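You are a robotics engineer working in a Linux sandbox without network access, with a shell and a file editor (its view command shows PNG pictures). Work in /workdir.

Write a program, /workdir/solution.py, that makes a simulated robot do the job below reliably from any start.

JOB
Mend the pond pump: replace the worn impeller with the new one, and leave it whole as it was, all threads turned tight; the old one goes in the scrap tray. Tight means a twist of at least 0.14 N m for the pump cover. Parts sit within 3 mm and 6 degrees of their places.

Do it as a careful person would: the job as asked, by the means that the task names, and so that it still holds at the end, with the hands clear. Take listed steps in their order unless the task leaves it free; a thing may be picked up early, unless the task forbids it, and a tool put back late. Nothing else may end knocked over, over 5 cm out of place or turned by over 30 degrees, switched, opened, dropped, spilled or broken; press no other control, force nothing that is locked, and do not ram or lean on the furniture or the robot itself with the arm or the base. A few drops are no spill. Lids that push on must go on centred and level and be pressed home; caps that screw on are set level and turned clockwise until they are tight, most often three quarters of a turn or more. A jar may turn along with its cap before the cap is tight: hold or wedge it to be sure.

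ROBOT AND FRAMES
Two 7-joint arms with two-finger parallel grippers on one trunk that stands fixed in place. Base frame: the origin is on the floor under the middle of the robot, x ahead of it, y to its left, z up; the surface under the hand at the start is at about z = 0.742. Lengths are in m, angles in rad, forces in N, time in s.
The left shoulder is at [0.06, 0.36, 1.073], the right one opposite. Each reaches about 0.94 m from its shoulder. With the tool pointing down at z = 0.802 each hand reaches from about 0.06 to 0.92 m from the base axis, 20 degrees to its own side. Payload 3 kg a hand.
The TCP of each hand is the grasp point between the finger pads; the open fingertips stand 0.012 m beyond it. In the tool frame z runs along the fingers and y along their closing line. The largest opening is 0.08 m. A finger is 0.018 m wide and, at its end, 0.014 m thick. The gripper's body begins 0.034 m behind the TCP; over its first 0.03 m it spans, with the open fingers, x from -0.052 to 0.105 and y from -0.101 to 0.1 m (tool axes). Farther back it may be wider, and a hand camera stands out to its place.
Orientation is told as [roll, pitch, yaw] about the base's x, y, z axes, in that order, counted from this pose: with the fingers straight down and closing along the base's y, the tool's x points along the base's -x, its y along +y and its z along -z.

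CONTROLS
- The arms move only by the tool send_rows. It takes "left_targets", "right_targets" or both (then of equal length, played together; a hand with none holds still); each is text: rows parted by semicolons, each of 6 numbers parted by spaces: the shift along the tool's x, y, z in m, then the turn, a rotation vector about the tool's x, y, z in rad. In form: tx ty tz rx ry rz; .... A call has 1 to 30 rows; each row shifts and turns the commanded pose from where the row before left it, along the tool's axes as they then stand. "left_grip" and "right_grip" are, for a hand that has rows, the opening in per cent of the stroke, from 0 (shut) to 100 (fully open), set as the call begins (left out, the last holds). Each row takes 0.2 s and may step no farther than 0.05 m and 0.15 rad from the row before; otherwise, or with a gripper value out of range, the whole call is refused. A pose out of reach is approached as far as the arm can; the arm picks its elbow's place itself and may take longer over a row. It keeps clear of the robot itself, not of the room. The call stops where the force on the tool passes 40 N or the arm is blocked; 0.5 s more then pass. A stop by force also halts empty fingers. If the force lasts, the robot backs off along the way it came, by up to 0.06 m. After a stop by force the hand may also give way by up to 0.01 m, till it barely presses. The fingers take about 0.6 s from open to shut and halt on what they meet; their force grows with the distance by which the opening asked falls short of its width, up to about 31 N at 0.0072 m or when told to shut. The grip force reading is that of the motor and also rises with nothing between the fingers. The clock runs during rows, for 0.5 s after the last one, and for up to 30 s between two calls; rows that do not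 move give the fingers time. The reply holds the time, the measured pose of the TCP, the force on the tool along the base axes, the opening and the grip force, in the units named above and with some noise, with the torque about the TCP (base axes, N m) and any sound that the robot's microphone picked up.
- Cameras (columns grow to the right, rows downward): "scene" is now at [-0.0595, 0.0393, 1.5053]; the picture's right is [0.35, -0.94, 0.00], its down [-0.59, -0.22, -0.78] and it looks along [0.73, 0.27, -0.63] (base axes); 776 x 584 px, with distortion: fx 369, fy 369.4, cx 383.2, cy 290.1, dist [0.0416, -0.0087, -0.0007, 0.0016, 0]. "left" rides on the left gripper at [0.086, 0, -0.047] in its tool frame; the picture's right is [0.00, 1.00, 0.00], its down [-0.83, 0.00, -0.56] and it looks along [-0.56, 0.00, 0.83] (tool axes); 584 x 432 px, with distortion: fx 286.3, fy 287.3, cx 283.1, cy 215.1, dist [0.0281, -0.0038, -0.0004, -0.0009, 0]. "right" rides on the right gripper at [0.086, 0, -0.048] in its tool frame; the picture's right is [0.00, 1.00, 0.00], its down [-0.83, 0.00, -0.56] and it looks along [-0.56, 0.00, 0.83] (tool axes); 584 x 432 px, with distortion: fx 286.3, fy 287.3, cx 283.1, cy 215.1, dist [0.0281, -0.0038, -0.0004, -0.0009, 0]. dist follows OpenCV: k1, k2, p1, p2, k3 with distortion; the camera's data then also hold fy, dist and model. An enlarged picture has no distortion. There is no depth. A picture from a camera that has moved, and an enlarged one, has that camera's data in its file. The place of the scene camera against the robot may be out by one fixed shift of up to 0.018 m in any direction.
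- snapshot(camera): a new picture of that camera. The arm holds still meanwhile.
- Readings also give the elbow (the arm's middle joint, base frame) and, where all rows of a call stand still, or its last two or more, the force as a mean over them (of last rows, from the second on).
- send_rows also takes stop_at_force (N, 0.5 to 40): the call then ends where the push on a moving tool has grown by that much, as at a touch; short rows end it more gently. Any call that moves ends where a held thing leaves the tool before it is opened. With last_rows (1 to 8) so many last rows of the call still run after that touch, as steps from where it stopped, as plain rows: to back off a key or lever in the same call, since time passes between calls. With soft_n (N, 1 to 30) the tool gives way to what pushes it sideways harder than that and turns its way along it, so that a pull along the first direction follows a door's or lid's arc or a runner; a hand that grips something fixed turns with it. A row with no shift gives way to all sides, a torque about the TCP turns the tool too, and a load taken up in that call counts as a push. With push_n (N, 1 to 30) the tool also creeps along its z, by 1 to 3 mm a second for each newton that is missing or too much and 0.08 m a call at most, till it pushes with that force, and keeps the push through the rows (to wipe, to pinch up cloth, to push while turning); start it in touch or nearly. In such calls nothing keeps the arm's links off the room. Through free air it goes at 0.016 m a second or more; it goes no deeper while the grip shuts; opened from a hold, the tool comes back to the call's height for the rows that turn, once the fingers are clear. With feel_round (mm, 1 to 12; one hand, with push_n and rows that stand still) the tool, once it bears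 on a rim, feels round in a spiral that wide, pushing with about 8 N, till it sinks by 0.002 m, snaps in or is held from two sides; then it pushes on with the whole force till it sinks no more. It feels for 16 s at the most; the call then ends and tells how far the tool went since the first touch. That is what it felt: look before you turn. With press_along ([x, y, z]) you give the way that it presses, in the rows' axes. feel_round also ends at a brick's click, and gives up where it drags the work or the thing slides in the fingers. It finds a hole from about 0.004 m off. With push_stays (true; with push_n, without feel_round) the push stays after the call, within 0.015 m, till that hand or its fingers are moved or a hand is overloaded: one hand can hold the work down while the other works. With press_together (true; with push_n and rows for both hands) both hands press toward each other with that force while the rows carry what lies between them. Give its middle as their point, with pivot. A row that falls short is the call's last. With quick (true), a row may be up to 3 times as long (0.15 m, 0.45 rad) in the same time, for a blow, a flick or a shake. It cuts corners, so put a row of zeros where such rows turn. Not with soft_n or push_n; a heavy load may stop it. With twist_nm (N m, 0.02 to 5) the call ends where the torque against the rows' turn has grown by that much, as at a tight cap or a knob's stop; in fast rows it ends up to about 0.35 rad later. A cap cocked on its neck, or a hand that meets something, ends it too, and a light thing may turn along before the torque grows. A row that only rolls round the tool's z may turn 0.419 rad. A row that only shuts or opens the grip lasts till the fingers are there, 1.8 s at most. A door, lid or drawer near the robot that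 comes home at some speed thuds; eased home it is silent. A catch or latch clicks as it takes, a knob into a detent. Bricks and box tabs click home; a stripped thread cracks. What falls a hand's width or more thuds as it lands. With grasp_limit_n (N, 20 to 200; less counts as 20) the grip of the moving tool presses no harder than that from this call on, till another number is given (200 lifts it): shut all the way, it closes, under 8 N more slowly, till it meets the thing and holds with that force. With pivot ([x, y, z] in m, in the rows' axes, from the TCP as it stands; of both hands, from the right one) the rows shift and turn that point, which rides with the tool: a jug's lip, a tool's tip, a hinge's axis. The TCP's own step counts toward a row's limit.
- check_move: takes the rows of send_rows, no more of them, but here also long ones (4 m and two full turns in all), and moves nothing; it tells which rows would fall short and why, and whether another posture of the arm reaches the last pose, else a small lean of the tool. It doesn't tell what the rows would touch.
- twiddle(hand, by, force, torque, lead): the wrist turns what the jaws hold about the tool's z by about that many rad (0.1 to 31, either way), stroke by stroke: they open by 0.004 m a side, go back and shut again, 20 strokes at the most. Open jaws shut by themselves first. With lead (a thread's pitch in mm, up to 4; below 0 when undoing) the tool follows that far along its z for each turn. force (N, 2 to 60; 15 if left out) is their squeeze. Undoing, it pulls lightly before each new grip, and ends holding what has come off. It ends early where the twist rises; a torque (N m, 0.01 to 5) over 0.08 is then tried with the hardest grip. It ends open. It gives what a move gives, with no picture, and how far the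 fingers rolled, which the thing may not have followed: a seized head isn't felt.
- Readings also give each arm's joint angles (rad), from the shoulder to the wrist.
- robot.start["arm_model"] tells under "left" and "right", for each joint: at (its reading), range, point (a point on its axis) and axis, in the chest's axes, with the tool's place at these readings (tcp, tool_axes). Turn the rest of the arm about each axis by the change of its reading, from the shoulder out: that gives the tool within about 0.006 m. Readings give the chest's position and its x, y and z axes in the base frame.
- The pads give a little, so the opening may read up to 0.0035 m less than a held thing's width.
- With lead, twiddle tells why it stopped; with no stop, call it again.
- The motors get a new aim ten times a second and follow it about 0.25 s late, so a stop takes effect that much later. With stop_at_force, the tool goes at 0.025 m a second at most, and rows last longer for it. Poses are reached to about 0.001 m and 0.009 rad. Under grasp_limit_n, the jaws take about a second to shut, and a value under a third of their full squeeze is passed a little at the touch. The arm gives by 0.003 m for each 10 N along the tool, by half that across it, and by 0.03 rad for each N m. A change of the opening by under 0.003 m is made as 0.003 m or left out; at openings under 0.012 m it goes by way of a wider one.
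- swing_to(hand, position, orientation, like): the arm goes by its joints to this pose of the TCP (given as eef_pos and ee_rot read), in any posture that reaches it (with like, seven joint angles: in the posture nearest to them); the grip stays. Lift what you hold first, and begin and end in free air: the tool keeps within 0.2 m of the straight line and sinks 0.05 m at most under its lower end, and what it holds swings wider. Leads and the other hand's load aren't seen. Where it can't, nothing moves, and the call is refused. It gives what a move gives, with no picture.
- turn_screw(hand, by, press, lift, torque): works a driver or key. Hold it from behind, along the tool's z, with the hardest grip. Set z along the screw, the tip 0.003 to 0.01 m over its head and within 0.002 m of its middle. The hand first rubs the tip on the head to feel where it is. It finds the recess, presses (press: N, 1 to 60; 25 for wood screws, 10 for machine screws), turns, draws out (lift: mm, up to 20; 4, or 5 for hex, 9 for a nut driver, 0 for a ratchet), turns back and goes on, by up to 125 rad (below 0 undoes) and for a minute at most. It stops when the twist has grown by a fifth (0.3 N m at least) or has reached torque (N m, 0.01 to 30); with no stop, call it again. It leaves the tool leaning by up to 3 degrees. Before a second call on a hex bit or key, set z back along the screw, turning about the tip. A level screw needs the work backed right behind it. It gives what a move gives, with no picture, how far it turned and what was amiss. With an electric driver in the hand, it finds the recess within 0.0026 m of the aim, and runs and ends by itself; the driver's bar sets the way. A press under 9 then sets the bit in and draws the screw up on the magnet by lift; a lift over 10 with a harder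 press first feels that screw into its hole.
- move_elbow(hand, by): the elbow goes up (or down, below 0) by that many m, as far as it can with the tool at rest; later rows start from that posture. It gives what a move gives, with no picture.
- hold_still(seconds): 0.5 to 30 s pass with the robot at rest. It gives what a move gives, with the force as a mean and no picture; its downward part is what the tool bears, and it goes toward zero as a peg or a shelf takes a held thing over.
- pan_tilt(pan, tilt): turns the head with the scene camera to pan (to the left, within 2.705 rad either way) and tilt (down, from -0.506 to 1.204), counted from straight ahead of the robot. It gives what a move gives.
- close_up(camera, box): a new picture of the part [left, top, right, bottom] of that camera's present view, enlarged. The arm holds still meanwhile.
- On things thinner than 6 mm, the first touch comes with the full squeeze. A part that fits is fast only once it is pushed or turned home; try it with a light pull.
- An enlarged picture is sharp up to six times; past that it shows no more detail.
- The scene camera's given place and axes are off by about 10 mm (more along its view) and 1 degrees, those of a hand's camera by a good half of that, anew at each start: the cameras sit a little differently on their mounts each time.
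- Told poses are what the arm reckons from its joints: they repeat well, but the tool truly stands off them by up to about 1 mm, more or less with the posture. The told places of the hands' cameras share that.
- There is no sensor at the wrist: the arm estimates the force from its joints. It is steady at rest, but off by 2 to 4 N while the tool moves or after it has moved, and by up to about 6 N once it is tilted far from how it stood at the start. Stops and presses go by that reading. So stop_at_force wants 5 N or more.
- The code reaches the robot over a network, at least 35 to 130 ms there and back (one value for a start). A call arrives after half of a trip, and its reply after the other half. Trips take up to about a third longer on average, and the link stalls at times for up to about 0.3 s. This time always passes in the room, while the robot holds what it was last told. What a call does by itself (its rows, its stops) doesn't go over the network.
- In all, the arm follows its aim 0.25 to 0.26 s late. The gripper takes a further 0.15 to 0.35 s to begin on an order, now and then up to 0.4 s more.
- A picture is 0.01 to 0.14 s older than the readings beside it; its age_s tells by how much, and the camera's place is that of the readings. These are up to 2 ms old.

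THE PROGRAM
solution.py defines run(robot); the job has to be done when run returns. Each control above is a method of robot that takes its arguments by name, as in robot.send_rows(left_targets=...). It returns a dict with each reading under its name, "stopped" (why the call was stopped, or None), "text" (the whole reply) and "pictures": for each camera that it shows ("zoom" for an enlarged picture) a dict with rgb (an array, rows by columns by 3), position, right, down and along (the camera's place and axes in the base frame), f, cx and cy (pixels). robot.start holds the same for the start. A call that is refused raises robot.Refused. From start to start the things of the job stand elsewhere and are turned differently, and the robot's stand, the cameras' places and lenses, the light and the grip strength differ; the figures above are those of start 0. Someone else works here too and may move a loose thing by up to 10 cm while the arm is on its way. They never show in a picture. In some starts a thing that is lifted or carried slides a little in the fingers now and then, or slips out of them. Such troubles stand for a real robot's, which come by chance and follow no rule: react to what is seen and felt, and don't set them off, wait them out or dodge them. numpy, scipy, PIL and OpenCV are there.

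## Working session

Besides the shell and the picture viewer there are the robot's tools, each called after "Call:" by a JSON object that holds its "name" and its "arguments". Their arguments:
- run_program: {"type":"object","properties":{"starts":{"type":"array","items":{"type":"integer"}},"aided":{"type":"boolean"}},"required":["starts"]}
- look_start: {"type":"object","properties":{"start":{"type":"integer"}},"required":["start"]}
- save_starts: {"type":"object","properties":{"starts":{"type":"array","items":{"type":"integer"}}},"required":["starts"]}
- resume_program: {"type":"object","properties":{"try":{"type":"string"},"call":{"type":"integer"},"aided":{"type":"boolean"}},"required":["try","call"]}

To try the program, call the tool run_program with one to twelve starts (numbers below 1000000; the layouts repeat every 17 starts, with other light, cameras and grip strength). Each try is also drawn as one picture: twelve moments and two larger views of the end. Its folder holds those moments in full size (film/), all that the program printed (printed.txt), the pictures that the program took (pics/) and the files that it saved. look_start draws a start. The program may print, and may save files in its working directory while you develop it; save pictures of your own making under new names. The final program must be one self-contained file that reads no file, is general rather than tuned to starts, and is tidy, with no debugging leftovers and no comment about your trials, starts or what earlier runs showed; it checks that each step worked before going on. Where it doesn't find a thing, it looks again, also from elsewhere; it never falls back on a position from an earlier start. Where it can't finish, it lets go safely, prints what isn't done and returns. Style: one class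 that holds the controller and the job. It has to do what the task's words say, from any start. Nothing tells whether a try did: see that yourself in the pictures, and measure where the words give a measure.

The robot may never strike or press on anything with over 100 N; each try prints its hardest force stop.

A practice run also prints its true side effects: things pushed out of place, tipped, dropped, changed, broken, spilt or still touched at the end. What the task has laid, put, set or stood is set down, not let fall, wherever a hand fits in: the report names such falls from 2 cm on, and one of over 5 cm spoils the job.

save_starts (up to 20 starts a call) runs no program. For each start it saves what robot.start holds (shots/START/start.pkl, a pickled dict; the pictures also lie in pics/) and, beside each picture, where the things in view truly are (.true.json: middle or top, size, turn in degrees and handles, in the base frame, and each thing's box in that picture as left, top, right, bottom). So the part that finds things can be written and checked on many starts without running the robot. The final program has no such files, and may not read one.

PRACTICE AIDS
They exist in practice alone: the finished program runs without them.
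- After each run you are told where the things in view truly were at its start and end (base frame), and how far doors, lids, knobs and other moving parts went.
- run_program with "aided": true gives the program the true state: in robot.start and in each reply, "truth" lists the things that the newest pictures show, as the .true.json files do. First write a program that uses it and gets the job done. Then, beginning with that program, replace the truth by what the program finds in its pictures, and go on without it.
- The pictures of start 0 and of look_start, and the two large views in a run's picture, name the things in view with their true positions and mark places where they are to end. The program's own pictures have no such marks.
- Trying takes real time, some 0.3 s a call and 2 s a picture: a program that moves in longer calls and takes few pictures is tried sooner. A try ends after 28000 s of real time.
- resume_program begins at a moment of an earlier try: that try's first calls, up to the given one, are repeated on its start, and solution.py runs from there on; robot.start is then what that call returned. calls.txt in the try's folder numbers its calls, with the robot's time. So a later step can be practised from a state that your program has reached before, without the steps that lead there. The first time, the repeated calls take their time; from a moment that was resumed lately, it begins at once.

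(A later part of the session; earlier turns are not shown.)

```bash
cd /workdir/dev; cat part1.py
```

```text
"""Mends the pond pump: strips it, scraps the worn impeller, fits the new one and builds the pump up again.

A hand's pose is [x, y, z, yaw, pitch]; its fingers always close along a level line.
A part's pose is its middle and its axis, which points from its foot to its top.
"""
import re
from itertools import islice
from types import SimpleNamespace as Record

import cv2
import numpy as np
from scipy.optimize import least_squares
from scipy.spatial.transform import Rotation

MM = 0.001
UP = np.array([0.0, 0.0, 1.0])
RISE = np.array([0.0, 0.0, 1.0, 0.0, 0.0])
STILL = np.zeros(6)
INWARD = {'left': -1, 'right': 1}
STROKE = 0.08
FINGERTIP = 0.012
PALM = 0.034
CELL = 0.004
GROUND = np.dstack([*np.meshgrid(np.arange(0, 1.3, CELL), np.arange(-0.9, 0.9, CELL)), np.zeros((450, 325))])


def part_model(name, tint, solids, rims, grips, rests, seat, topples, squeeze, slack=2.5, soft=False):
    """A turned part, in mm and degrees.

    Solids are (radius, foot, top); rims and grips are (radius, height). It can rest at the tilts given, and
    rights itself from any tilt under `topples`. On the pump its foot is `seat` over the table, give or take `slack`.
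    """
    solids = np.array(solids) * MM
    height = solids[:, 2].max()
    return Record(name=name, tint=tint, height=height, radius=solids[:, 0].max(),
                  solids=solids - [0, height / 2, height / 2], rims=np.array(rims) * MM - [0, height / 2],
                  grips=np.array(grips) * MM - [0, height / 2], rests=np.radians(rests), seat=seat * MM,
                  topples=np.radians(topples), squeeze=squeeze, slack=slack * MM, soft=soft)


CAGE = part_model('strainer cage', 'green', solids=[(28, 0, 56)], rims=[(28, 0.7), (28, 55.3)],
                  grips=[(28, 30), (28, 22)], rests=(0, 90), seat=81, topples=25, squeeze=200)
RING = part_model('filter ring', 'blue', solids=[(23.2, 0, 24)], rims=[(23.2, 1.2), (23.2, 23.1), (9.7, 0), (9.7, 24)],
                  grips=[(23.2, 12)], rests=(0, 90), seat=108, topples=40, squeeze=20, soft=True)
COVER = part_model('pump cover', 'grey', solids=[(23.9, 0, 27), (9, 27, 47)],
                   rims=[(23.8, 0.7), (20, 0), (23.8, 26.7), (9, 27), (9, 46.4), (6, 47)],
                   grips=[(23.5, 14), (9, 37)], rests=(0, 90, 127, 180), seat=81, topples=32, squeeze=200, slack=1.5)
IMPELLER = dict(solids=[(9.4, 0, 39), (15.5, 39, 40.7), (12, 40.7, 51.5), (15.5, 51.5, 53)],
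                rims=[(9.2, 1.2), (15.5, 39), (15.5, 53), (8.4, 53)],
                grips=[(15.5, 46), (9.4, 20)], rests=(0, 81, 180), seat=49, topples=8, squeeze=20)
WORN = part_model('worn impeller', 'warm', **IMPELLER)
SPARE = part_model('new impeller', 'grey', **IMPELLER)
PUMP_HEIGHT = CAGE.seat + CAGE.height
PUMP_BLOCKS = np.array([(-70, 130, -80, 80, 16), (-35, 110, -80, 80, 30), (0, 75, -15, 15, 78),
                        (-32, 32, -32, 32, 81), (-18, 18, -18, 18, 94)]) * MM


# Geometry

def unit(vector):
    return vector / (np.linalg.norm(vector, axis=-1, keepdims=True) + 1e-12)


def across(axis):
    """Two unit vectors square to the axis."""
    first = unit(np.cross(axis, [1.0, 0, 0] if abs(axis[0]) < 0.8 else [0, 1.0, 0]))
    return np.array([first, np.cross(axis, first)])


def direction(heading, tilt):
    return np.array([np.cos(heading) * np.sin(tilt), np.sin(heading) * np.sin(tilt), np.cos(tilt)])


def tilt_of(axis):
    return float(np.arccos(np.clip(axis[2], -1, 1)))


def apart(first, second):
    """The level distance between two points."""
    return np.hypot(first[..., 0] - second[..., 0], first[..., 1] - second[..., 1])


def nearest_turn(angle, to):
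    return to + (angle - to + np.pi) % (2 * np.pi) - np.pi


def grid(half, step):
    """Level shifts that cover a square."""
    ticks = np.arange(-np.ceil(half / step), np.ceil(half / step) + 1) * step
    return np.array([(x, y, 0.0) for x in ticks for y in ticks])


def attitude(yaw, pitch):
    """The tool's axes, as columns."""
    cy, sy, cp, sp = np.cos(yaw), np.sin(yaw), np.cos(pitch), np.sin(pitch)
    return np.array([[-cy * cp, -sy, -cy * sp], [-sy * cp, cy, -sy * sp], [sp, 0, -cp]])


def subdivided(path, step, turn):
    """The poses after the first of a path, no farther apart than these steps."""
    poses = []
    for start, end in zip(path, path[1:]):
        count = max(np.linalg.norm(end[:3] - start[:3]) / step, np.linalg.norm(end[3:] - start[3:]) / turn)
        poses.extend(np.linspace(start, end, int(count) + 2)[1:])
    return poses


def depth(part, axis):
    """How far the part reaches below its middle."""
    return float((part.solids[:, :1] * np.sin(tilt_of(axis)) - part.solids[:, 1:] * axis[2]).max())


def resting_axes(tilts):
    return [direction(heading, tilt) for tilt in tilts
            for heading in np.linspace(0, 2 * np.pi, max(1, round(20 * np.sin(tilt))), endpoint=False)]


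def hand_points(opening):
    """Points on the fingers, the gripper's body, its camera and the wrist, in the tool's frame."""
    fingers = [(x, side * (opening / 2 + y), z) for x in (-0.009, 0, 0.009) for side in (-1, 1)
               for y, z in ((0, FINGERTIP), (0.007, FINGERTIP), (0.014, FINGERTIP), (0.02, -0.01))]
    body = [(x, y) for x in (-0.035, 0, 0.035) for y in np.linspace(-0.1, 0.1, 11)]
    body += [(x, y) for x in (-0.052, 0.06, 0.085, 0.105) for y in (-0.025, 0, 0.025)]
    wrist = [(radius * np.cos(turn), radius * np.sin(turn), z) for radius, z in ((0.07, -0.14), (0.1, -0.22))
             for turn in np.arange(16) * np.pi / 8]
    return np.array(fingers + [(x, y, z) for x, y in body for z in (-PALM, -0.07)] + wrist)


def part_points(part, middle, axis):
    """Points on the rims of a part's solids."""
    turns = np.arange(12) * np.pi / 6
    circle = np.c_[np.cos(turns), np.sin(turns)] @ across(axis)
    return np.vstack([middle + z * axis + radius * circle for radius, *ends in part.solids for z in ends])


def setting_pitch(hold):
    """The pitch at which to set down what is held so, the tilt at which it then rests, and how far it tips to that.

    It ends upright if the hand can lean far enough without touching the table, and else on its side.
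    """
    pitches = np.radians(np.arange(-30, 62.1, 0.5))
    ups = np.c_[np.sin(pitches), np.zeros(len(pitches)), -np.cos(pitches)]
    feet = (ups @ part_points(hold.part, hold.middle, hold.axis).T).min(axis=1)
    clear = (ups @ hand_points(0).T).min(axis=1) > feet + 0.003
    tilts = np.arccos(np.clip(ups @ hold.axis, -1, 1))
    for rest in hold.part.rests[:2]:
        misses = np.abs(tilts - rest) + 9 * ~clear
        best = np.argmin(misses + 0.2 * np.abs(pitches))
        if misses[best] < hold.part.topples:
            break
    return Record(pitch=pitches[best], rest=rest, miss=misses[best])


def is_by_ends(hold):
    return abs(hold.axis[1]) > 0.5


def is_ready(hold):
    """Whether the part is held by its proper grip and nearly along the fingers."""
    return hold.width == 2 * hold.part.grips[0, 0] and -hold.axis[2] > np.cos(np.radians(15))


def grasp_on(part, place, yaw, pitch, width, height, backing=0.005):
    """The hand's pose for taking a part so far along its axis, and how the part then lies in the tool's frame."""
    tool = attitude(yaw, pitch)
    tcp = place.middle + height * place.axis - backing * tool[:, 2]
    return Record(part=part, pose=np.r_[tcp, yaw, pitch], width=width, opening=min(STROKE, width + 0.022),
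                  middle=(place.middle - tcp) @ tool, axis=place.axis @ tool)


def grasps_on(part, place):
    """All grasps across the part, or on its ends if it lies, that keep the hand off the part and off what bears it."""
    heading, sine = np.arctan2(place.axis[1], place.axis[0]), np.hypot(*place.axis[:2])
    yaws = heading + np.array([0, np.pi]) if sine > 0.14 else np.arange(24) * np.pi / 12
    ways = [(yaw, 2 * radius, height) for yaw in yaws for radius, height in part.grips]
    if sine > 0.95:
        ways += [(heading + side * np.pi / 2, part.height, 0) for side in (-1, 1)]
    floor = place.middle[2] - depth(part, place.axis)
    for yaw, width, height in ways:
        for pitch in np.radians([-25, -12, 0, 15, 30, 45]):
            for backing in (0.005, 0.008):
                grasp = grasp_on(part, place, yaw, pitch, width, height, backing)
                lowest = grasp.pose[2] + (hand_points(0) @ attitude(yaw, pitch)[2]).min()
                if lowest > floor + 0.003 and part_points(part, grasp.middle, grasp.axis)[:, 2].min() > 0.002 - PALM:
                    yield grasp
                    break


# Pictures

def tint_masks(rgb):
    """Sorts the pixels by colour, with the camera's cast taken out."""
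    level = np.log(cv2.GaussianBlur(rgb.astype(np.float32), (0, 0), 1.2) + 14)
    chroma = level - level[..., 1:2]
    sample, cast = chroma[::6, ::6].reshape(-1, 3), np.zeros(3, np.float32)
    for _ in range(3):
        near = np.abs(sample - cast).max(axis=1) < 0.17
        if near.sum() > 50:
            cast = np.median(sample[near], axis=0)
    red, _, blue = np.moveaxis(chroma - cast, -1, 0)
    masks = {'green': (red < -0.22) & (blue < -0.08), 'blue': (blue > 0.2) & (red < -0.12),
             'red': (red > 0.5) & (blue > -0.45 * red), 'warm': (red > 0.05) & (red - blue > 0.3)}
    masks['grey'] = ~np.any(list(masks.values()), axis=0)
    masks['wood'] = masks['warm'] & ~masks['red']
    return masks


def lens_of(picture):
    return Record(eye=np.array(picture['position']), focal=picture['f'],
                  axes=np.array([picture['right'], picture['down'], picture['along']]).T,
                  centre=np.array([picture['cx'], picture['cy']]), rgb=picture['rgb'])


def altered(record, **changes):
    return Record(**{**vars(record), **changes})


def remounted(lens, tool, error):
    """The camera as it truly sits: shifted in the tool's frame and turned in its own."""
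    return altered(lens, eye=lens.eye + tool @ error[:3], axes=lens.axes @ Rotation.from_rotvec(error[3:6]).as_matrix())


def make_view(lens):
    """Adds the colour masks, the brightness and the field of edges to a picture."""
    smooth = cv2.GaussianBlur(lens.rgb.astype(np.float32), (0, 0), 0.9)
    gx, gy = (cv2.Sobel(smooth, -1, *order) / 8 for order in ((1, 0), (0, 1)))
    power = (gx * gx + gy * gy).mean(axis=2)
    lit = smooth.max(axis=2) < 245
    grain = max(0.3, float(np.percentile(power[lit], 35))) if lit.any() else 1.0
    edges = np.dstack([(gx * gx - gy * gy).mean(axis=2), (2 * gx * gy).mean(axis=2), power]) / grain
    return altered(lens, edges=edges, flow=edges[..., :2] / (edges[..., 2:] + 6), tints=tint_masks(lens.rgb),
                   light=np.log(smooth.mean(axis=2) + 14))


def shrunk(view, part, place, size):
    """The view, made so small that the radius of a part at this place is so many pixels."""
    scale = size * np.linalg.norm(place - view.eye) / (view.focal * part.radius)
    if scale > 0.9:
        return view
    return make_view(altered(view, rgb=cv2.resize(view.rgb, None, fx=scale, fy=scale, interpolation=cv2.INTER_AREA),
                             focal=view.focal * scale, centre=(view.centre + 0.5) * scale - 0.5))


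def project(view, points):
    local = (points - view.eye) @ view.axes
    return view.centre + view.focal * local[..., :2] / np.maximum(local[..., 2:], 0.01)


def pixels(image, uv):
    """The image at these places; zero outside it."""
    u, v = np.rint(uv[..., 0]).astype(int), np.rint(uv[..., 1]).astype(int)
    rows, columns = image.shape[:2]
    inside = (u >= 0) & (u < columns) & (v >= 0) & (v < rows)
    found = image.reshape(rows * columns, -1).take(np.where(inside, v * columns + u, 0), axis=0) * inside[..., None]
    return found if image.ndim == 3 else found[..., 0]


def outline(view, part, middle, axis, spacing):
    """Points on the part's visible edges, about so many pixels apart, and their normals in the picture."""
    eye = view.eye - middle
    step = 0.6 * spacing * np.linalg.norm(eye) / view.focal
    side = unit(eye - (eye @ axis) * axis + 1e-7 * across(axis)[0])
    frame = np.array([side, np.cross(axis, side), axis])
    eye = frame @ eye
    points, tangents = [], []
    for radius, z in part.rims:
        turn = np.linspace(0, 2 * np.pi, int(2 * np.pi * radius / step) + 4, endpoint=False)
        points.append(np.c_[radius * np.cos(turn), radius * np.sin(turn), np.full(len(turn), z)])
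        tangents.append(np.c_[-np.sin(turn), np.cos(turn), np.zeros(len(turn))])
    for radius, low, high in part.solids:
        if eye[0] > 1.2 * radius and high - low > 0.015:
            cosine = radius / eye[0]
            z = np.linspace(low, high, int((high - low) * eye[0] / np.linalg.norm(eye) / step) + 3)[1:-1]
            for sine in np.array([1, -1]) * np.sqrt(1 - cosine ** 2):
                points.append(np.c_[np.tile([radius * cosine, radius * sine], (len(z), 1)), z])
                tangents.append(np.tile(UP, (len(z), 1)))
    points, tangents = np.vstack(points), np.vstack(tangents)
    seen = ~hidden(part, points, eye)
    points, tangents = middle + points[seen] @ frame, tangents[seen] @ frame
    uv = project(view, points)
    even = np.unique(np.rint(uv / spacing) @ [1, 10000], return_index=True)[1]
    along = unit(project(view, points[even] + 1e-4 * tangents[even]) - uv[even])
    return points[even], along[:, ::-1] * [1, -1]


def hidden(part, points, eye):
    """Which points the part hides from the eye, all in its own frame."""
    ray = eye - points
    a, b = (ray[:, :2] ** 2).sum(axis=1) + 1e-12, (ray[:, :2] * points[:, :2]).sum(axis=1)
    blocked = np.zeros(len(points), bool)
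    for radius, low, high in part.solids:
        chamfer = 0.05 * min(high - low, 0.025)
        root = np.sqrt(np.maximum(b * b - a * ((points[:, :2] ** 2).sum(axis=1) - (radius - 0.3 * MM) ** 2), 0))
        ends = np.sort((np.array([[low + chamfer], [high - chamfer]]) - points[:, 2]) / (ray[:, 2] + 1e-12), axis=0)
        blocked |= np.maximum(np.maximum((-b - root) / a, ends[0]), 0) < np.minimum((-b + root) / a, ends[1])
    return blocked


def doubled(normals):
    return np.c_[normals[:, 0] ** 2 - normals[:, 1] ** 2, 2 * normals[:, 0] * normals[:, 1]]


def edge_likeness(view, part, middle, axis, shifts, spacing=4):
    """How well the picture's edges agree with the part at this pose, for each shift of it (1 at best)."""
    points, normals = outline(view, part, middle, axis, spacing)
    flow = pixels(view.flow, project(view, points + shifts[:, None]))
    return flow.reshape(len(shifts), -1) @ doubled(normals).ravel() / len(points)


def colour_likeness(view, part, middle, axis, shifts):
    """The same for its colours. The new impeller has a white head on a black rotor."""
    spokes = np.vstack([across(axis), -across(axis)])
    inside = np.vstack([middle + (low + share * (high - low)) * axis + 0.65 * radius * spokes
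                        for radius, low, high in part.solids for share in (0.2, 0.8)])
    inside = project(view, inside + shifts[:, None])
    scores = np.clip(pixels(view.tints[part.tint], inside).mean(axis=1) / 0.6, 0.2, 1)
    if part is SPARE:
        light = pixels(view.light, inside)
        rotor, head = np.sort(light[:, :8])[:, :3].mean(axis=1), np.sort(light[:, 8:])[:, -6:].mean(axis=1)
        scores *= np.clip((head - rotor) / 0.9, 0.3, 1)
    return scores


def likeness(view, part, middle, axis, shifts):
    return edge_likeness(view, part, middle, axis, shifts) * colour_likeness(view, part, middle, axis, shifts)


def edge_matches(view, part, middle, axis, reach):
    """For points of the outline, the best edge within so many pixels across it."""
    points, normals = outline(view, part, middle, axis, 4)
    offsets = np.arange(-reach - 1, reach + 1.1, 0.5)
    uv = project(view, points)
    line = (uv[:, None] + offsets[:, None] * normals[:, None]).astype(np.float32)
    edges = cv2.remap(view.edges, line[..., 0], line[..., 1], cv2.INTER_LINEAR)
    aligned = (edges[..., :2] * doubled(normals)[:, None]).sum(axis=2)
    left, here, right = aligned[:, :-2], aligned[:, 1:-1], aligned[:, 2:]
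    peak = (here > left) & (here >= right) & (here > np.maximum(0.7 * edges[:, 1:-1, 2], 4))
    merit = peak * np.abs(here) ** 0.25 * np.exp(-(offsets[1:-1] / reach) ** 2)
    index = np.flatnonzero(merit.max(axis=1) > 0)
    best = index, merit[index].argmax(axis=1)
    offset = offsets[1:-1][best[1]] + 0.25 * (left[best] - right[best]) / (left[best] - 2 * here[best] + right[best])
    return Record(points=points[index], normals=normals[index], weights=np.sqrt(here[best] / (here[best] + 20)),
                  targets=(uv[index] * normals[index]).sum(axis=1) + offset)


def misfit(view, points, matches):
    return matches.weights * ((project(view, points) * matches.normals).sum(axis=1) - matches.targets)


def refine(views, part, middle, axis, shifts, turns, reaches=(6, 4, 2.5, 2)):
    """Fits the pose to the edges. It may shift along and turn about the given vectors, whose lengths are the leeway."""
    shifts, turns = np.reshape(shifts, (-1, 3)), np.reshape(turns, (-1, 3))

    def pose(change):
        return middle + change[:len(shifts)] @ shifts, Rotation.from_rotvec(change[len(shifts):] @ turns).as_matrix()

    def residuals(change, found):
        place, turn = pose(change)
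        return np.concatenate([change] + [misfit(view, place + points @ turn.T, matches)
                                          for view, points, matches in found])

    best = np.zeros(len(shifts) + len(turns))
    for reach in reaches:
        place, turn = pose(best)
        matched = [(view, edge_matches(view, part, place, turn @ axis, reach)) for view in views]
        found = [(view, (matches.points - place) @ turn, matches) for view, matches in matched]
        best = least_squares(residuals, best, args=(found,), loss='cauchy', f_scale=reach / 3, max_nfev=8).x
    place, turn = pose(best)
    edges = np.mean([edge_likeness(view, part, place, turn @ axis, np.zeros((1, 3)), 2) for view in views])
    colours = np.mean([colour_likeness(view, part, place, turn @ axis, np.zeros((1, 3))) for view in views])
    return Record(middle=place, axis=turn @ axis, edges=edges, score=edges * colours)


def ranked(fits):
    return sorted(fits, key=lambda fit: -fit.score)


def search(view, part, around, half, axes, keep=8):
    """Fits of the part, best first, where it might rest on the level through a point, within a square round it."""
    small = shrunk(view, part, around, 15)
    tile = min(half, 0.1 * np.linalg.norm(around - view.eye))
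    busy = small.tints[part.tint] & (cv2.blur(np.float32(small.edges[..., 2] > 25), (25, 25)) > 0.12)
    shifts, hits = grid(tile, part.radius / 8), []
    for corner in around + grid(half - tile, 2 * tile):
        near = shifts[pixels(busy, project(small, corner + shifts + 0.02 * UP))] if half > tile else shifts
        for axis in axes if len(near) else []:
            middle = corner + depth(part, axis) * UP
            scores = likeness(small, part, middle, axis, near)
            hits.append(Record(middle=middle + near[scores.argmax()], axis=axis, score=scores.max()))
    starts = []
    for hit in ranked(hits):
        if len(starts) < keep and all(apart(hit.middle, s.middle) > 0.012 or hit.axis @ s.axis < 0.85 for s in starts):
            starts.append(hit)
    rough = [refine([small], part, s.middle, s.axis, np.diag([4, 4, 2]) * MM, 0.2 * UP, (3, 2)) for s in starts]
    return ranked(refine([view], part, fit.middle, fit.axis, np.eye(3) * 4 * MM, np.diag([0.02, 0.02, 0.1]), (5, 3, 2))
                  for fit in rough)


def cage_axis(views, middle, axis):
    """The cage's axis, pointed to its closed end: the slots are in that half of its wall."""
    lead = 0.0
    for view in views:
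        side = unit(np.cross(np.cross(axis, view.eye - middle), axis))
        turns = np.linspace(-0.8, 0.8, 40)
        wall = middle + CAGE.radius * np.c_[np.cos(turns), np.sin(turns)] @ [side, np.cross(axis, side)]
        for sign in (1, -1):
            band = wall + sign * np.linspace(0.007, 0.020, 12)[:, None, None] * axis
            lead += sign * np.log1p(pixels(view.edges[..., 2], project(view, band))).mean()
    return axis if lead > 0 else -axis


def fit_between_fingers(view, part, tcp, tool, middle, axis, squash):
    """Where a part lies between the jaws, given where it should lie: it may have slid and swung."""
    x, y, z = tool.T
    stretch = np.eye(3) + (squash - 1) * np.outer(y, y)
    sharp, small = (altered(v, eye=tcp + np.linalg.solve(stretch, v.eye - tcp), axes=stretch @ v.axes)
                    for v in (view, shrunk(view, part, middle, 30)))
    shifts = np.array([a * x + b * z for a in range(-12, 13) for b in range(-8, 26)]) * MM
    hits = []
    for angle in np.radians(np.arange(-30, 31, 6)):
        swung = Rotation.from_rotvec(angle * y).apply(axis)
        scores = likeness(small, part, middle, swung, shifts) - 0.2 * abs(angle) - 4 * np.linalg.norm(shifts, axis=1)
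        hits.append(Record(middle=middle + shifts[scores.argmax()], axis=swung, score=scores.max()))
    fits = [refine([sharp], part, start.middle, start.axis, tool.T * [[2 * MM], [MM], [2 * MM]],
                   tool.T * [[0.01], [0.02], [0.01]], reaches)
            for start in [Record(middle=middle, axis=axis)] + ranked(hits)[:3] for reaches in ((3, 2), (6, 4, 2.5, 2))]
    return max(fits, key=lambda fit: fit.score - 0.3 * np.linalg.norm(fit.axis - axis)
               - 8 * min(0.01, np.linalg.norm(fit.middle - middle)))


def find_cage(view, middle, leeway):
    """The upright cage near this place, in a view whose camera may be out."""
    small = shrunk(view, CAGE, middle, 20)
    shifts = np.vstack([grid(0.044, 0.002) + z * UP for z in np.linspace(-leeway, leeway, 3 + int(leeway / 0.003))])
    middle = middle + shifts[likeness(small, CAGE, middle, UP, shifts).argmax()]
    middle = refine([small], CAGE, middle, UP, np.eye(3) * 0.01, [], (3, 2)).middle
    return refine([view], CAGE, middle, UP, np.eye(3) * 0.01, np.eye(3)[:2] * 0.01)


def solve_mount(views, tools, middle):
    """The error of a hand camera's mount and the cage's place, from views of the cage at several turns of the wrist."""
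    fits = [find_cage(views[0], middle, 0.02)]
    fits += [find_cage(view, fits[0].middle, 0.003) for view in views[1:]]
    linear = np.linalg.lstsq(np.vstack([np.c_[tool, -np.eye(3)[:, :2]] for tool in tools]),
                             np.concatenate([middle - fit.middle for fit in fits]), rcond=None)[0]
    best = np.r_[linear[:3], np.zeros(3), linear[3:]]
    found = [(fit.middle, edge_matches(view, CAGE, fit.middle, fit.axis, 2)) for view, fit in zip(views, fits)]

    def residuals(guess):
        place = middle + np.r_[guess[6:], 0]
        return np.concatenate([guess / np.repeat([0.002, 0.0027, 0.01], [3, 3, 2])] + [
            misfit(remounted(view, tool, guess), matches.points - start + place, matches)
            for view, tool, (start, matches) in zip(views, tools, found)])

    for _ in range(3):
        best = least_squares(residuals, best, loss='soft_l1', x_scale=0.01).x
        place = middle + np.r_[best[6:], 0]
        true_views = [remounted(view, tool, best) for view, tool in zip(views, tools)]
        found = [(place, edge_matches(view, CAGE, place, UP, 3)) for view in true_views]
    fits = [refine([view], CAGE, place, UP, np.eye(3) * 0.01, [], (3, 2)) for view in true_views]
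    return Record(error=best[:6], middle=place, score=np.mean([fit.score for fit in fits]),
                  scatter=max(np.linalg.norm(fit.middle - place) for fit in fits))


def find_pump(view, table):
    """The cage that stands on the pump, told from the leaflet's drawings by the wooden board under it."""
    fits = search(view, CAGE, np.array([0.7, 0, table + CAGE.seat]), 0.45, [UP])
    for fit in fits:
        sides = np.r_[fit.middle[:2], table + 0.015] + np.array([[[0, 0.06, 0]], [[0, -0.06, 0]]]) + grid(0.03, 0.005)
        fit.score *= min(1.0, 4 * pixels(view.tints['wood'], project(view, sides)).mean(axis=1).min())
    return [fit for fit in ranked(fits) if fit.score > 0.3]


# Charts of the table, with one value for each cell of GROUND

def on_chart(chart, points):
    return pixels(chart, (points[..., :2] - GROUND[0, 0, :2]) / CELL)


def disc(radius):
    return cv2.getStructuringElement(cv2.MORPH_ELLIPSE, (2 * round(radius / CELL) + 1,) * 2)


def morphed(mask, operation, radius):
    return cv2.morphologyEx(np.uint8(mask), operation, disc(radius)) > 0


def largest_patch(mask):
    labels = cv2.connectedComponents(np.uint8(mask), connectivity=4)[1]
    return mask & (labels == np.bincount(labels[mask], minlength=1).argmax())


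def hull_of(mask):
    hull = np.zeros(mask.shape, np.uint8)
    if mask.any():
        cv2.fillConvexPoly(hull, cv2.convexHull(cv2.findNonZero(np.uint8(largest_patch(mask)))), 1)
    return hull > 0


def room_in(mask):
    """How far each cell is from the mask's border."""
    return cv2.distanceTransform(np.uint8(mask), cv2.DIST_L2, 5) * CELL


def footprint(view, mask, table, height):
    """The cells on which something this high may stand, if it shows as the mask does."""
    return np.all([pixels(mask, project(view, GROUND + (table + z) * UP)) for z in (0, height)], axis=0)


def chart_wood(view, table):
    """The height of wooden things."""
    low, high = (morphed(footprint(view, view.tints['wood'], table, z), cv2.MORPH_CLOSE, 0.012) for z in (0.006, 0.03))
    return morphed(low, cv2.MORPH_OPEN, CELL) * np.where(high, 0.036, 0.012)


def chart_tray(view, table, pump):
    """How far inside the red tray each cell is."""
    near = (apart(GROUND, pump) < 0.55) & (GROUND[..., 0] < pump[0] + 0.3)
    return room_in(hull_of(morphed(footprint(view, view.tints['red'], table, 0.028) & near, cv2.MORPH_CLOSE, 0.012)))


def chart_table(view, table, pump):
    """Where the table is bare, and where the leaflet stands behind the pump."""
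    ground = project(view, GROUND + table * UP)
    contrast = cv2.morphologyEx(pixels(view.light, ground), cv2.MORPH_GRADIENT, disc(CELL))
    plain = pixels(view.tints['grey'], ground) & (contrast < 0.2)
    bare = largest_patch(morphed(plain, cv2.MORPH_ERODE, CELL) & (GROUND[..., 0] < pump[0] + 0.2))
    low = morphed(pixels(view.tints['warm'], ground), cv2.MORPH_DILATE, 0.02)
    behind = (GROUND[..., 0] > pump[0] + 0.14) & (np.abs(GROUND[..., 1] - pump[1]) < 0.45)
    return bare, hull_of(morphed(morphed(~plain & ~low & behind, cv2.MORPH_CLOSE, 0.04), cv2.MORPH_OPEN, 0.03))
```

```bash
cd /workdir/dev; sed -n 1,400p part2.py
```

```text
class PumpRepair:
    """The controller and the job. One hand works at a time; the other waits at the side.

    Each step looks at how things stand, does the next thing toward its goal and returns whether the goal is reached.
    What goes wrong raises RuntimeError; the hand then gets clear and the step starts again from a new look.
    """

    def __init__(self, robot):
        self.robot, self.state = robot, dict(robot.start)
        chest = np.array(self.state['chest position'])
        self.shoulders = {'left': chest + [0.06, 0.36, 0], 'right': chest + [0.06, -0.36, 0]}
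        self.hand = self.main = 'right'
        self.lenses = {}
        for hand in self.shoulders:
            lens, (tcp, tool) = lens_of(robot.start['pictures'][hand]), self.frame(hand)
            self.lenses[hand] = altered(lens, eye=(lens.eye - tcp) @ tool, axes=tool.T @ lens.axes)
        self.mount_errors = {camera: np.zeros(6) for camera in ('scene', *self.shoulders)}
        self.pans = [0.0, 0.45, -0.45]
        self.table, self.pump = 0.742, None
        self.bare = self.leaflet = np.zeros(GROUND.shape[:2], bool)
        self.wood = self.tray = np.zeros(GROUND.shape[:2])
        self.places, self.fastened, self.failed_grasps = {}, set(), []
        self.held, self.snapped = None, False

    # Moving

    def call(self, control, **arguments):
        reply = getattr(self.robot, control)(**arguments)
        self.state.update(reply)
        self.snapped |= bool(re.search(r'heard:.*snap', reply['text']))
        if self.held and 'left the tool' in (reply['stopped'] or ''):
            self.lose()
        return reply

    def frame(self, hand=None):
        hand = hand or self.hand
        turn = Rotation.from_euler('xyz', self.state[hand + '_ee_rot']).as_matrix()
        return np.array(self.state[hand + '_eef_pos']), turn @ attitude(0, 0)

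    def heading(self, point, hand=None):
        way = point[:2] - self.shoulders[hand or self.hand][:2]
        return np.arctan2(way[1], way[0])

    def easy_yaw(self, point, hand=None):
        """The yaw nearest to straight ahead that suits the arm at this point."""
        heading = self.heading(point, hand)
        return np.clip(0, heading - 0.9, heading + 0.9)

    def middle_yaw(self, point, hand):
        """The yaw at which the wrist is in the middle of its range."""
        return self.heading(point, hand) + INWARD[hand] * np.pi / 4

    def pose(self):
        tcp, tool = self.frame()
        wrist = -INWARD[self.hand] * self.state[self.hand + '_joint angles'][6]
        yaw = nearest_turn(np.arctan2(-tool[0, 1], tool[1, 1]), self.heading(tcp) + wrist)
        return np.r_[tcp, yaw, np.arctan2(tool[2, 0], -tool[2, 2])]

    def gap(self):
        return self.state[self.hand + '_finger_gap']

    def rows_through(self, poses):
        (tcp, tool), rows = self.frame(), []
        for pose in poses:
            turned = attitude(*pose[3:])
            rows.append(np.r_[(pose[:3] - tcp) @ tool, Rotation.from_matrix(tool.T @ turned).as_rotvec()])
            tcp, tool = pose[:3], turned
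        return rows

    def send(self, rows, control='send_rows', **options):
        targets = '; '.join(' '.join(f'{value:.6f}' for value in row) for row in rows)
        return self.call(control, **{self.hand + '_targets': targets}, **options)

    def move(self, *path, step=0.035, **options):
        """Goes through these poses in straight lines; returns whether a touch ended it."""
        poses = subdivided([self.pose(), *path], step, 0.12)
        for first in range(0, len(poses), 28):
            batch = poses[first:first + 28]
            stopped = self.send(self.rows_through(batch) + [STILL] * 2, **options)['stopped']
            if stopped and 'as much as was asked' in stopped:
                return True
            if stopped:
                raise RuntimeError(stopped)
            miss = self.pose() - batch[-1]
            if np.linalg.norm(miss[:3]) > 0.01 or np.linalg.norm(miss[3:]) > 0.1:
                raise RuntimeError('the arm fell short')
        return False

    def settle(self, pose, step=0.01):
        """Goes to the pose exactly, with nothing in the way."""
        for _ in range(3):
            if self.move(pose, step=step, stop_at_force=10):
                raise RuntimeError('the hand met something on its way')
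            if np.linalg.norm(self.pose()[:3] - pose[:3]) < 0.5 * MM:
                return

    def travel(self, goal):
        """Goes to the pose, or as little over it as is clear. A held part stays low, where a slip does least harm."""
        start = self.pose()
        path = np.array([start, *subdivided([start, np.r_[goal[:2], start[2], goal[3:]]], 0.02, 0.1)])
        relief = np.maximum(self.relief(0.025), 0.03) + 0.015
        points = hand_points(self.gap())
        if self.held:
            points = np.vstack([points, part_points(self.held.part, self.held.middle, self.held.axis)])
        heights = np.array([start[2] + self.overlaps(pose, points, relief).max() for pose in path])
        if not self.held:
            heights = np.maximum(heights, np.linspace(start[2], goal[2], len(path)))
        heights[[0, -1]] = np.maximum(heights[[0, -1]], [start[2], goal[2]])
        steps = np.arange(len(path))
        path[:, 2] = (heights - 0.03 * np.maximum(np.abs(steps - steps[:, None]) - 1, 0)).max(axis=1)
        if path[0, 2] > start[2] + 0.004:
            self.move(path[0], step=0.012 if self.held else 0.025)
        self.move(*path[1:], np.r_[goal[:2], heights[-1], goal[3:]], step=0.04)

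    def set_fingers(self, opening, squeeze=200):
        options = {self.hand + '_grip': 100 * opening / STROKE, 'grasp_limit_n': squeeze}
        start = self.pose()
        for _ in range(3):
            if not self.send([STILL] * 4, **options)['stopped']:
                return
            self.move(start, step=0.004, stop_at_force=10)
        raise RuntimeError('the fingers are blocked')

    def step_aside(self):
        rest = self.shoulders[self.hand] * [1, 1.15, 1] + [0.36, 0, 0.047]
        if np.linalg.norm(self.pose()[:3] - rest) > 0.02:
            self.travel(np.r_[rest, 0, 0])

    def use(self, hand):
        if hand != self.hand:
            self.step_aside()
            self.hand = hand

    def strain(self, pose, hand):
        """How awkward a pose is for this arm: 0 when easy, infinite when out of its reach."""
        along = attitude(*pose[3:])[:, 2]
        flange = pose[:3] - 0.207 * along - self.shoulders[hand]
        stretch = np.linalg.norm(flange - 0.088 * unit(flange - (flange @ along) * along))
        twist = abs(pose[3] - self.middle_yaw(pose, hand))
        if stretch > 0.716 or twist > 2.8:
            return np.inf
        return 3 * max(0, 0.38 - stretch) + 5 * max(0, stretch - 0.69) + max(0, twist - 2.3)

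    def can_reach(self, pose):
        above = pose + RISE * max(0.06, self.pose()[2] - pose[2] - 0.15)
        return 'every row is in reach' in self.send(
            self.rows_through(subdivided([self.pose(), above, pose], 0.15, 0.5)), 'check_move')

    # What stands on the table

    def relief(self, margin, without=None):
        """The height of things over the table, widened by a margin; the held part is left out."""
        relief = np.float32(np.max([self.wood, 0.27 * self.leaflet, 0.004 * (self.tray > 0),
                                    0.031 * ((self.tray > 0) & (self.tray < 0.016))], axis=0))
        if self.pump is not None:
            x, y, _ = np.moveaxis(GROUND - self.pump, -1, 0)
            for near, far, right, left, height in PUMP_BLOCKS:
                relief = np.maximum(relief, np.float32(height * ((near < x) & (x < far) & (right < y) & (y < left))))
        for part in (CAGE, RING, COVER, WORN, SPARE):
            place = self.places.get(part.name)
            if place and part is not without:
                for radius, low, high in part.solids:
                    ends = place.middle + np.outer([low, high], place.axis)
                    top = ends[:, 2].max() + radius * np.sin(tilt_of(place.axis)) - self.table
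                    covered = np.any([apart(GROUND, end) < radius for end in (*ends, ends.mean(axis=0))], axis=0)
                    relief = np.maximum(relief, np.float32(top * covered))
        return cv2.dilate(relief, disc(margin))

    def overlaps(self, pose, points, relief):
        """How far each of these points of the tool would be under the relief."""
        points = pose[:3] + points @ attitude(*pose[3:]).T
        return self.table + on_chart(relief, points) - points[:, 2]

    def seat(self, part):
        return Record(middle=self.pump + (self.table + part.seat + part.height / 2) * UP, axis=UP)

    def is_on_pump(self, place):
        return apart(place.middle, self.pump) < 0.05 and place.middle[2] > self.table + 0.06

    def is_on_seat(self, part, place):
        """Whether the part sits where it belongs, though it may not be quite home."""
        offset = place.middle - self.seat(part).middle
        return np.hypot(*offset[:2]) < 0.0025 and abs(offset[2]) < 0.005 and tilt_of(place.axis) < np.radians(4.5)

    def free_spots(self, hands):
        """Places on the bare table for these hands, the roomiest and nearest first."""
        room = np.minimum(room_in(self.bare & (self.relief(0) == 0)), 0.11)
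        spots = GROUND[::6, ::6].reshape(-1, 3)
        merit = on_chart(room, spots) - 0.1 * apart(spots, self.pump)
        for hand in hands:
            merit -= np.maximum(np.abs(apart(spots, self.shoulders[hand]) - 0.6) - 0.12, 0)
        spots = spots[np.argsort(-merit)[:40]]
        return spots[on_chart(room, spots) > 0.045] + self.table * UP

    def tray_spots(self, hand):
        """Places on the tray's floor that this hand reaches, from its middle outward."""
        spots = GROUND[self.tray > 0.04] + (self.table + 0.004) * UP
        spots = spots[apart(spots, self.shoulders[hand]) < 0.785]
        return spots[np.argsort(apart(spots, GROUND[self.tray > 0].mean(axis=0)))] if len(spots) else spots

    # Seeing

    def see(self, point, radius, camera=None, lowest_row=10000):
        """An enlarged picture of what lies round the point."""
        camera = camera or self.hand
        lens = self.lenses[camera]
        tcp, tool = (np.zeros(3), np.eye(3)) if camera == 'scene' else self.frame()
        aimed = remounted(altered(lens, eye=tcp + tool @ lens.eye, axes=tool @ lens.axes), tool, self.mount_errors[camera])
        size = np.array([lens.rgb.shape[1], min(lens.rgb.shape[0], lowest_row)])
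        half = np.minimum(lens.focal * radius / np.linalg.norm(point - aimed.eye) * np.array([4 / 3, 1]), size / 2)
        middle = np.clip(project(aimed, point), half, size - half)
        box = [int(edge) for edge in (*(middle - half), *(middle + half))]
        picture = self.call('close_up', camera=camera, box=box)['pictures']['zoom']
        return make_view(remounted(lens_of(picture), tool, self.mount_errors[camera]))

    def within_reach(self, point):
        """The place nearest to the point, at its height, that the hand reaches pointing down."""
        shoulder = self.shoulders[self.hand]
        reach = 0.088 + np.sqrt(0.704 ** 2 - (point[2] + 0.207 - shoulder[2]) ** 2)
        return np.r_[shoulder[:2] + (point - shoulder)[:2] * min(1, reach / apart(point, shoulder)), point[2]]

    def look(self, point, height, radius, side=0):
        """A slanting view of the point from a hand so high over it: from the front, or from one side (1 or -1)."""
        def awkwardness(hand):
            return max(0, abs(apart(point, self.shoulders[hand]) - 0.6) - 0.18) + 0.03 * (hand != self.hand)

        self.use(self.main if apart(point, self.pump) < 0.06 else min(self.shoulders, key=awkwardness))
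        if self.gap() < 0.06:
            self.set_fingers(STROKE)
        yaw = self.heading(point) + 1.4 * side if side else self.easy_yaw(point)
        tcp = point + height * UP + (0.064 - 0.466 * height) * direction(yaw, np.pi / 2)
        self.travel(np.r_[self.within_reach(tcp), yaw, 0])
        view = self.see(point, radius, lowest_row=290)
        inside = np.ones(view.light.shape, bool)
        seen = morphed(footprint(view, inside, self.table, 0.03), cv2.MORPH_ERODE, 0.012) & (apart(GROUND, point) < 0.2)
        self.wood = np.where(seen & ~self.tray.astype(bool), chart_wood(view, self.table), self.wood)
        return view

    def survey(self):
        """A view of the whole table from the head, with the arms out of the way."""
        self.step_aside()
        view = self.see(self.pump + self.table * UP, 0.45, 'scene')
        self.wood, self.tray = chart_wood(view, self.table), chart_tray(view, self.table, self.pump)
        return view

    def locate(self, part):
        """Finds where and how the part lies."""
        for guess in self.guesses(part):
            place = self.inspect(part, guess)
            if place:
                self.places[part.name] = place
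                return place
        raise RuntimeError(f'the {part.name} is nowhere to be seen')

    def guesses(self, part):
        """Where to look: where the part was, on the pump, at what wider views from several sides show."""
        last, axes = self.places.get(part.name), resting_axes(part.rests)
        if last:
            if apart(last.middle, self.pump) < 0.07:
                yield self.seat(part)
            else:
                yield last
            around = np.r_[last.middle[:2], self.table]
            del self.places[part.name]
            for side in (0, 1, -1):
                fits = search(self.look(around, 0.3, 0.3, side), part, around, 0.22, axes)
                yield from (fit for fit in fits[:2] if fit.score > 0.42)
        fits = search(self.survey(), part, self.pump + self.table * UP, 0.5, axes)
        yield from (fit for fit in fits[:5] if fit.score > 0.35 and not on_chart(self.leaflet, fit.middle)
                    and min(apart(fit.middle, shoulder) for shoulder in self.shoulders.values()) < 0.9)

    def inspect(self, part, guess):
        """The part's pose, if a close look finds it at or near the guess."""
        aim = guess.middle
        if not self.is_on_pump(guess):
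            aim = np.r_[aim[:2], min(aim[2], self.table + 0.04)]
        views = [self.look(aim, 0.11, 0.075)]
        place = refine(views, part, guess.middle, guess.axis, np.eye(3) * 2 * MM, np.eye(3) * 0.03, (8, 5, 3, 2))
        if place.score < 0.58 or (self.is_on_pump(place) and not self.is_on_seat(part, place)):
            fits = ranked([place, *self.nearby_fits(views[0], part, aim)])[:4]
            if fits[0].score < 0.3:
                return None
            side = 1 if (fits[0].middle - self.pump)[1] < 0 else -1
            views.append(self.look(fits[0].middle, 0.11, 0.075, side))
            fits = [refine(views, part, fit.middle, fit.axis, np.eye(3) * 8 * MM, np.eye(3) * 0.15, (12, 8, 5, 3, 2))
                    for fit in fits]
            place = ranked(fits)[0]
        if place.score < 0.42 or place.middle[2] - depth(part, place.axis) < self.table - 0.005:
            return None
        if part is CAGE:
            place.axis = cage_axis(views, place.middle, place.axis)
        if part is RING and place.axis[2] < 0:
            place.axis = -place.axis
        return place

    def nearby_fits(self, view, part, point):
        """Fits of the part round a point, resting on the table, on the pump's board or askew on the pump."""
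        levels, tilts, distance = [0.0], part.rests, apart(point, self.pump)
        if distance < 0.05 and point[2] > self.table + 0.06:
            levels, tilts = np.arange(part.seat, 0.135, 0.012), np.r_[tilts, 0.25, 0.55]
        elif distance < 0.16:
            levels = [0.0, 0.016, 0.03]
        return [fit for level in levels for fit in
                search(view, part, np.r_[point[:2], self.table + level], 0.045, resting_axes(tilts), keep=4)]

    # Holding

    def held_place(self):
        tcp, tool = self.frame()
        return Record(middle=tcp + tool @ self.held.middle, axis=tool @ self.held.axis)

    def pose_for_held(self, point, yaw, pitch):
        """The hand's pose that puts the lowest point of the held part on this level, and its middle over the point."""
        tool = attitude(yaw, pitch)
        return np.r_[point + depth(self.held.part, tool @ self.held.axis) * UP - tool @ self.held.middle, yaw, pitch]

    def lose(self):
        name = self.held.part.name
        self.places[name], self.held = self.held_place(), None
        raise RuntimeError(f'the {name} slipped from the fingers')

    def check_hold(self):
        """Makes sure that the part is still between the fingers, and measures how it lies there."""
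        hold, place, (tcp, tool) = self.held, self.held_place(), self.frame()
        if self.gap() < 0.5 * hold.width:
            self.lose()
        if is_by_ends(hold):
            return
        squash = min(1.0, (self.gap() + 0.5 * MM) / hold.width) if hold.part.soft else 1.0
        fit = fit_between_fingers(self.see(place.middle, 0.055), hold.part, tcp, tool, place.middle, place.axis, squash)
        if (fit.score if hold.part.soft else fit.edges) > 0.33:
            hold.middle, hold.axis = (fit.middle - tcp) @ tool * [1, 0, 1], unit(fit.axis @ tool * [1, 0, 1])
        elif hold.part.soft:
            self.lose()

    def choose_grasp(self, part, place, hands):
        """The clearest grasp, by preference of one of these hands, from which the part can be stood upright."""
        if self.is_on_seat(part, place):
            self.use(self.main)
            radius, height = part.grips[0]
            upright = Record(middle=np.r_[self.pump[:2], place.middle[2]], axis=UP)
            return grasp_on(part, upright, self.easy_yaw(self.pump), 0, 2 * radius, height)
        tight, roomy, options = self.relief(0.004, part), self.relief(0.016, part), []
        ends = [place, altered(place, axis=-place.axis)] if part is RING else [place]
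        for grasp in (grasp for end in ends for grasp in grasps_on(part, end)):
            points, setting = hand_points(grasp.opening), setting_pitch(grasp)
            clash, brush = (max(0, self.overlaps(grasp.pose, points, relief).max()) for relief in (tight, roomy))
            cost = (80 * clash + 10 * brush + 1.0 * (setting.rest > 0) + setting.miss + 0.2 * abs(grasp.pose[4])
                    + 0.6 * (not is_ready(grasp))
                    + 0.7 * sum(np.allclose(grasp.pose, failed, atol=[0.01] * 3 + [0.3] * 2) for failed in self.failed_grasps))
            for hand in self.shoulders if clash < 0.035 else []:
                pose = grasp.pose.copy()
                pose[3] = nearest_turn(pose[3], self.middle_yaw(pose, hand))
                options.append((cost + self.strain(pose, hand) + 0.05 * abs(pose[3] - self.easy_yaw(pose, hand))
                                + 0.5 * (hand not in hands) + 0.02 * (hand != self.hand), hand, altered(grasp, pose=pose)))
        for cost, hand, grasp in sorted(options, key=lambda option: option[0])[:25]:
            if cost < np.inf:
                self.use(hand)
                if self.can_reach(grasp.pose):
                    return grasp
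        raise RuntimeError(f'no hand can get at the {part.name}')

    def close_on(self, grasp):
        part = grasp.part
        self.set_fingers(grasp.width - 0.0032 if part.soft else 0, part.squeeze)
        if not -0.007 < self.gap() - grasp.width < 0.004:
            raise RuntimeError(f'the fingers did not close on the {part.name} as they should')

    def reach_for(self, grasp, place):
        """Brings the open fingers round the part, after a last look that it is still there."""
        part = grasp.part
        self.travel(grasp.pose + 0.055 * RISE)
        self.set_fingers(grasp.opening)
        if not self.is_on_seat(part, place):
            fit = refine([self.see(place.middle, 0.06)], part, place.middle, place.axis,
                         np.diag([2, 2, 0.5]) * MM, np.eye(3) * 0.02, (8, 5, 3, 2))
            if fit.edges < 0.35:
                raise RuntimeError(f'the {part.name} is no longer where it was')
            grasp.pose[:2] += (fit.middle - place.middle)[:2]
        self.settle(grasp.pose)

    def pick(self, part, place, hands):
        """Takes the part up; returns whether one of these hands now holds it ready for use, and else parks it."""
        grasp, seated = self.choose_grasp(part, place, hands), self.is_on_seat(part, place)
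        self.failed_grasps.append(grasp.pose.copy())
        self.reach_for(grasp, place)
        self.close_on(grasp)
        self.fastened.discard(part.name)
        if seated and part is COVER:
            self.unscrew()
        self.held = grasp
        del self.places[part.name]
        if seated:
            self.move(self.pose() + 0.016 * RISE, step=0.002)
        self.travel(self.pose())
        self.check_hold()
        self.failed_grasps.clear()
        if self.hand in hands and is_ready(grasp):
            return True
        self.park(hands)
```

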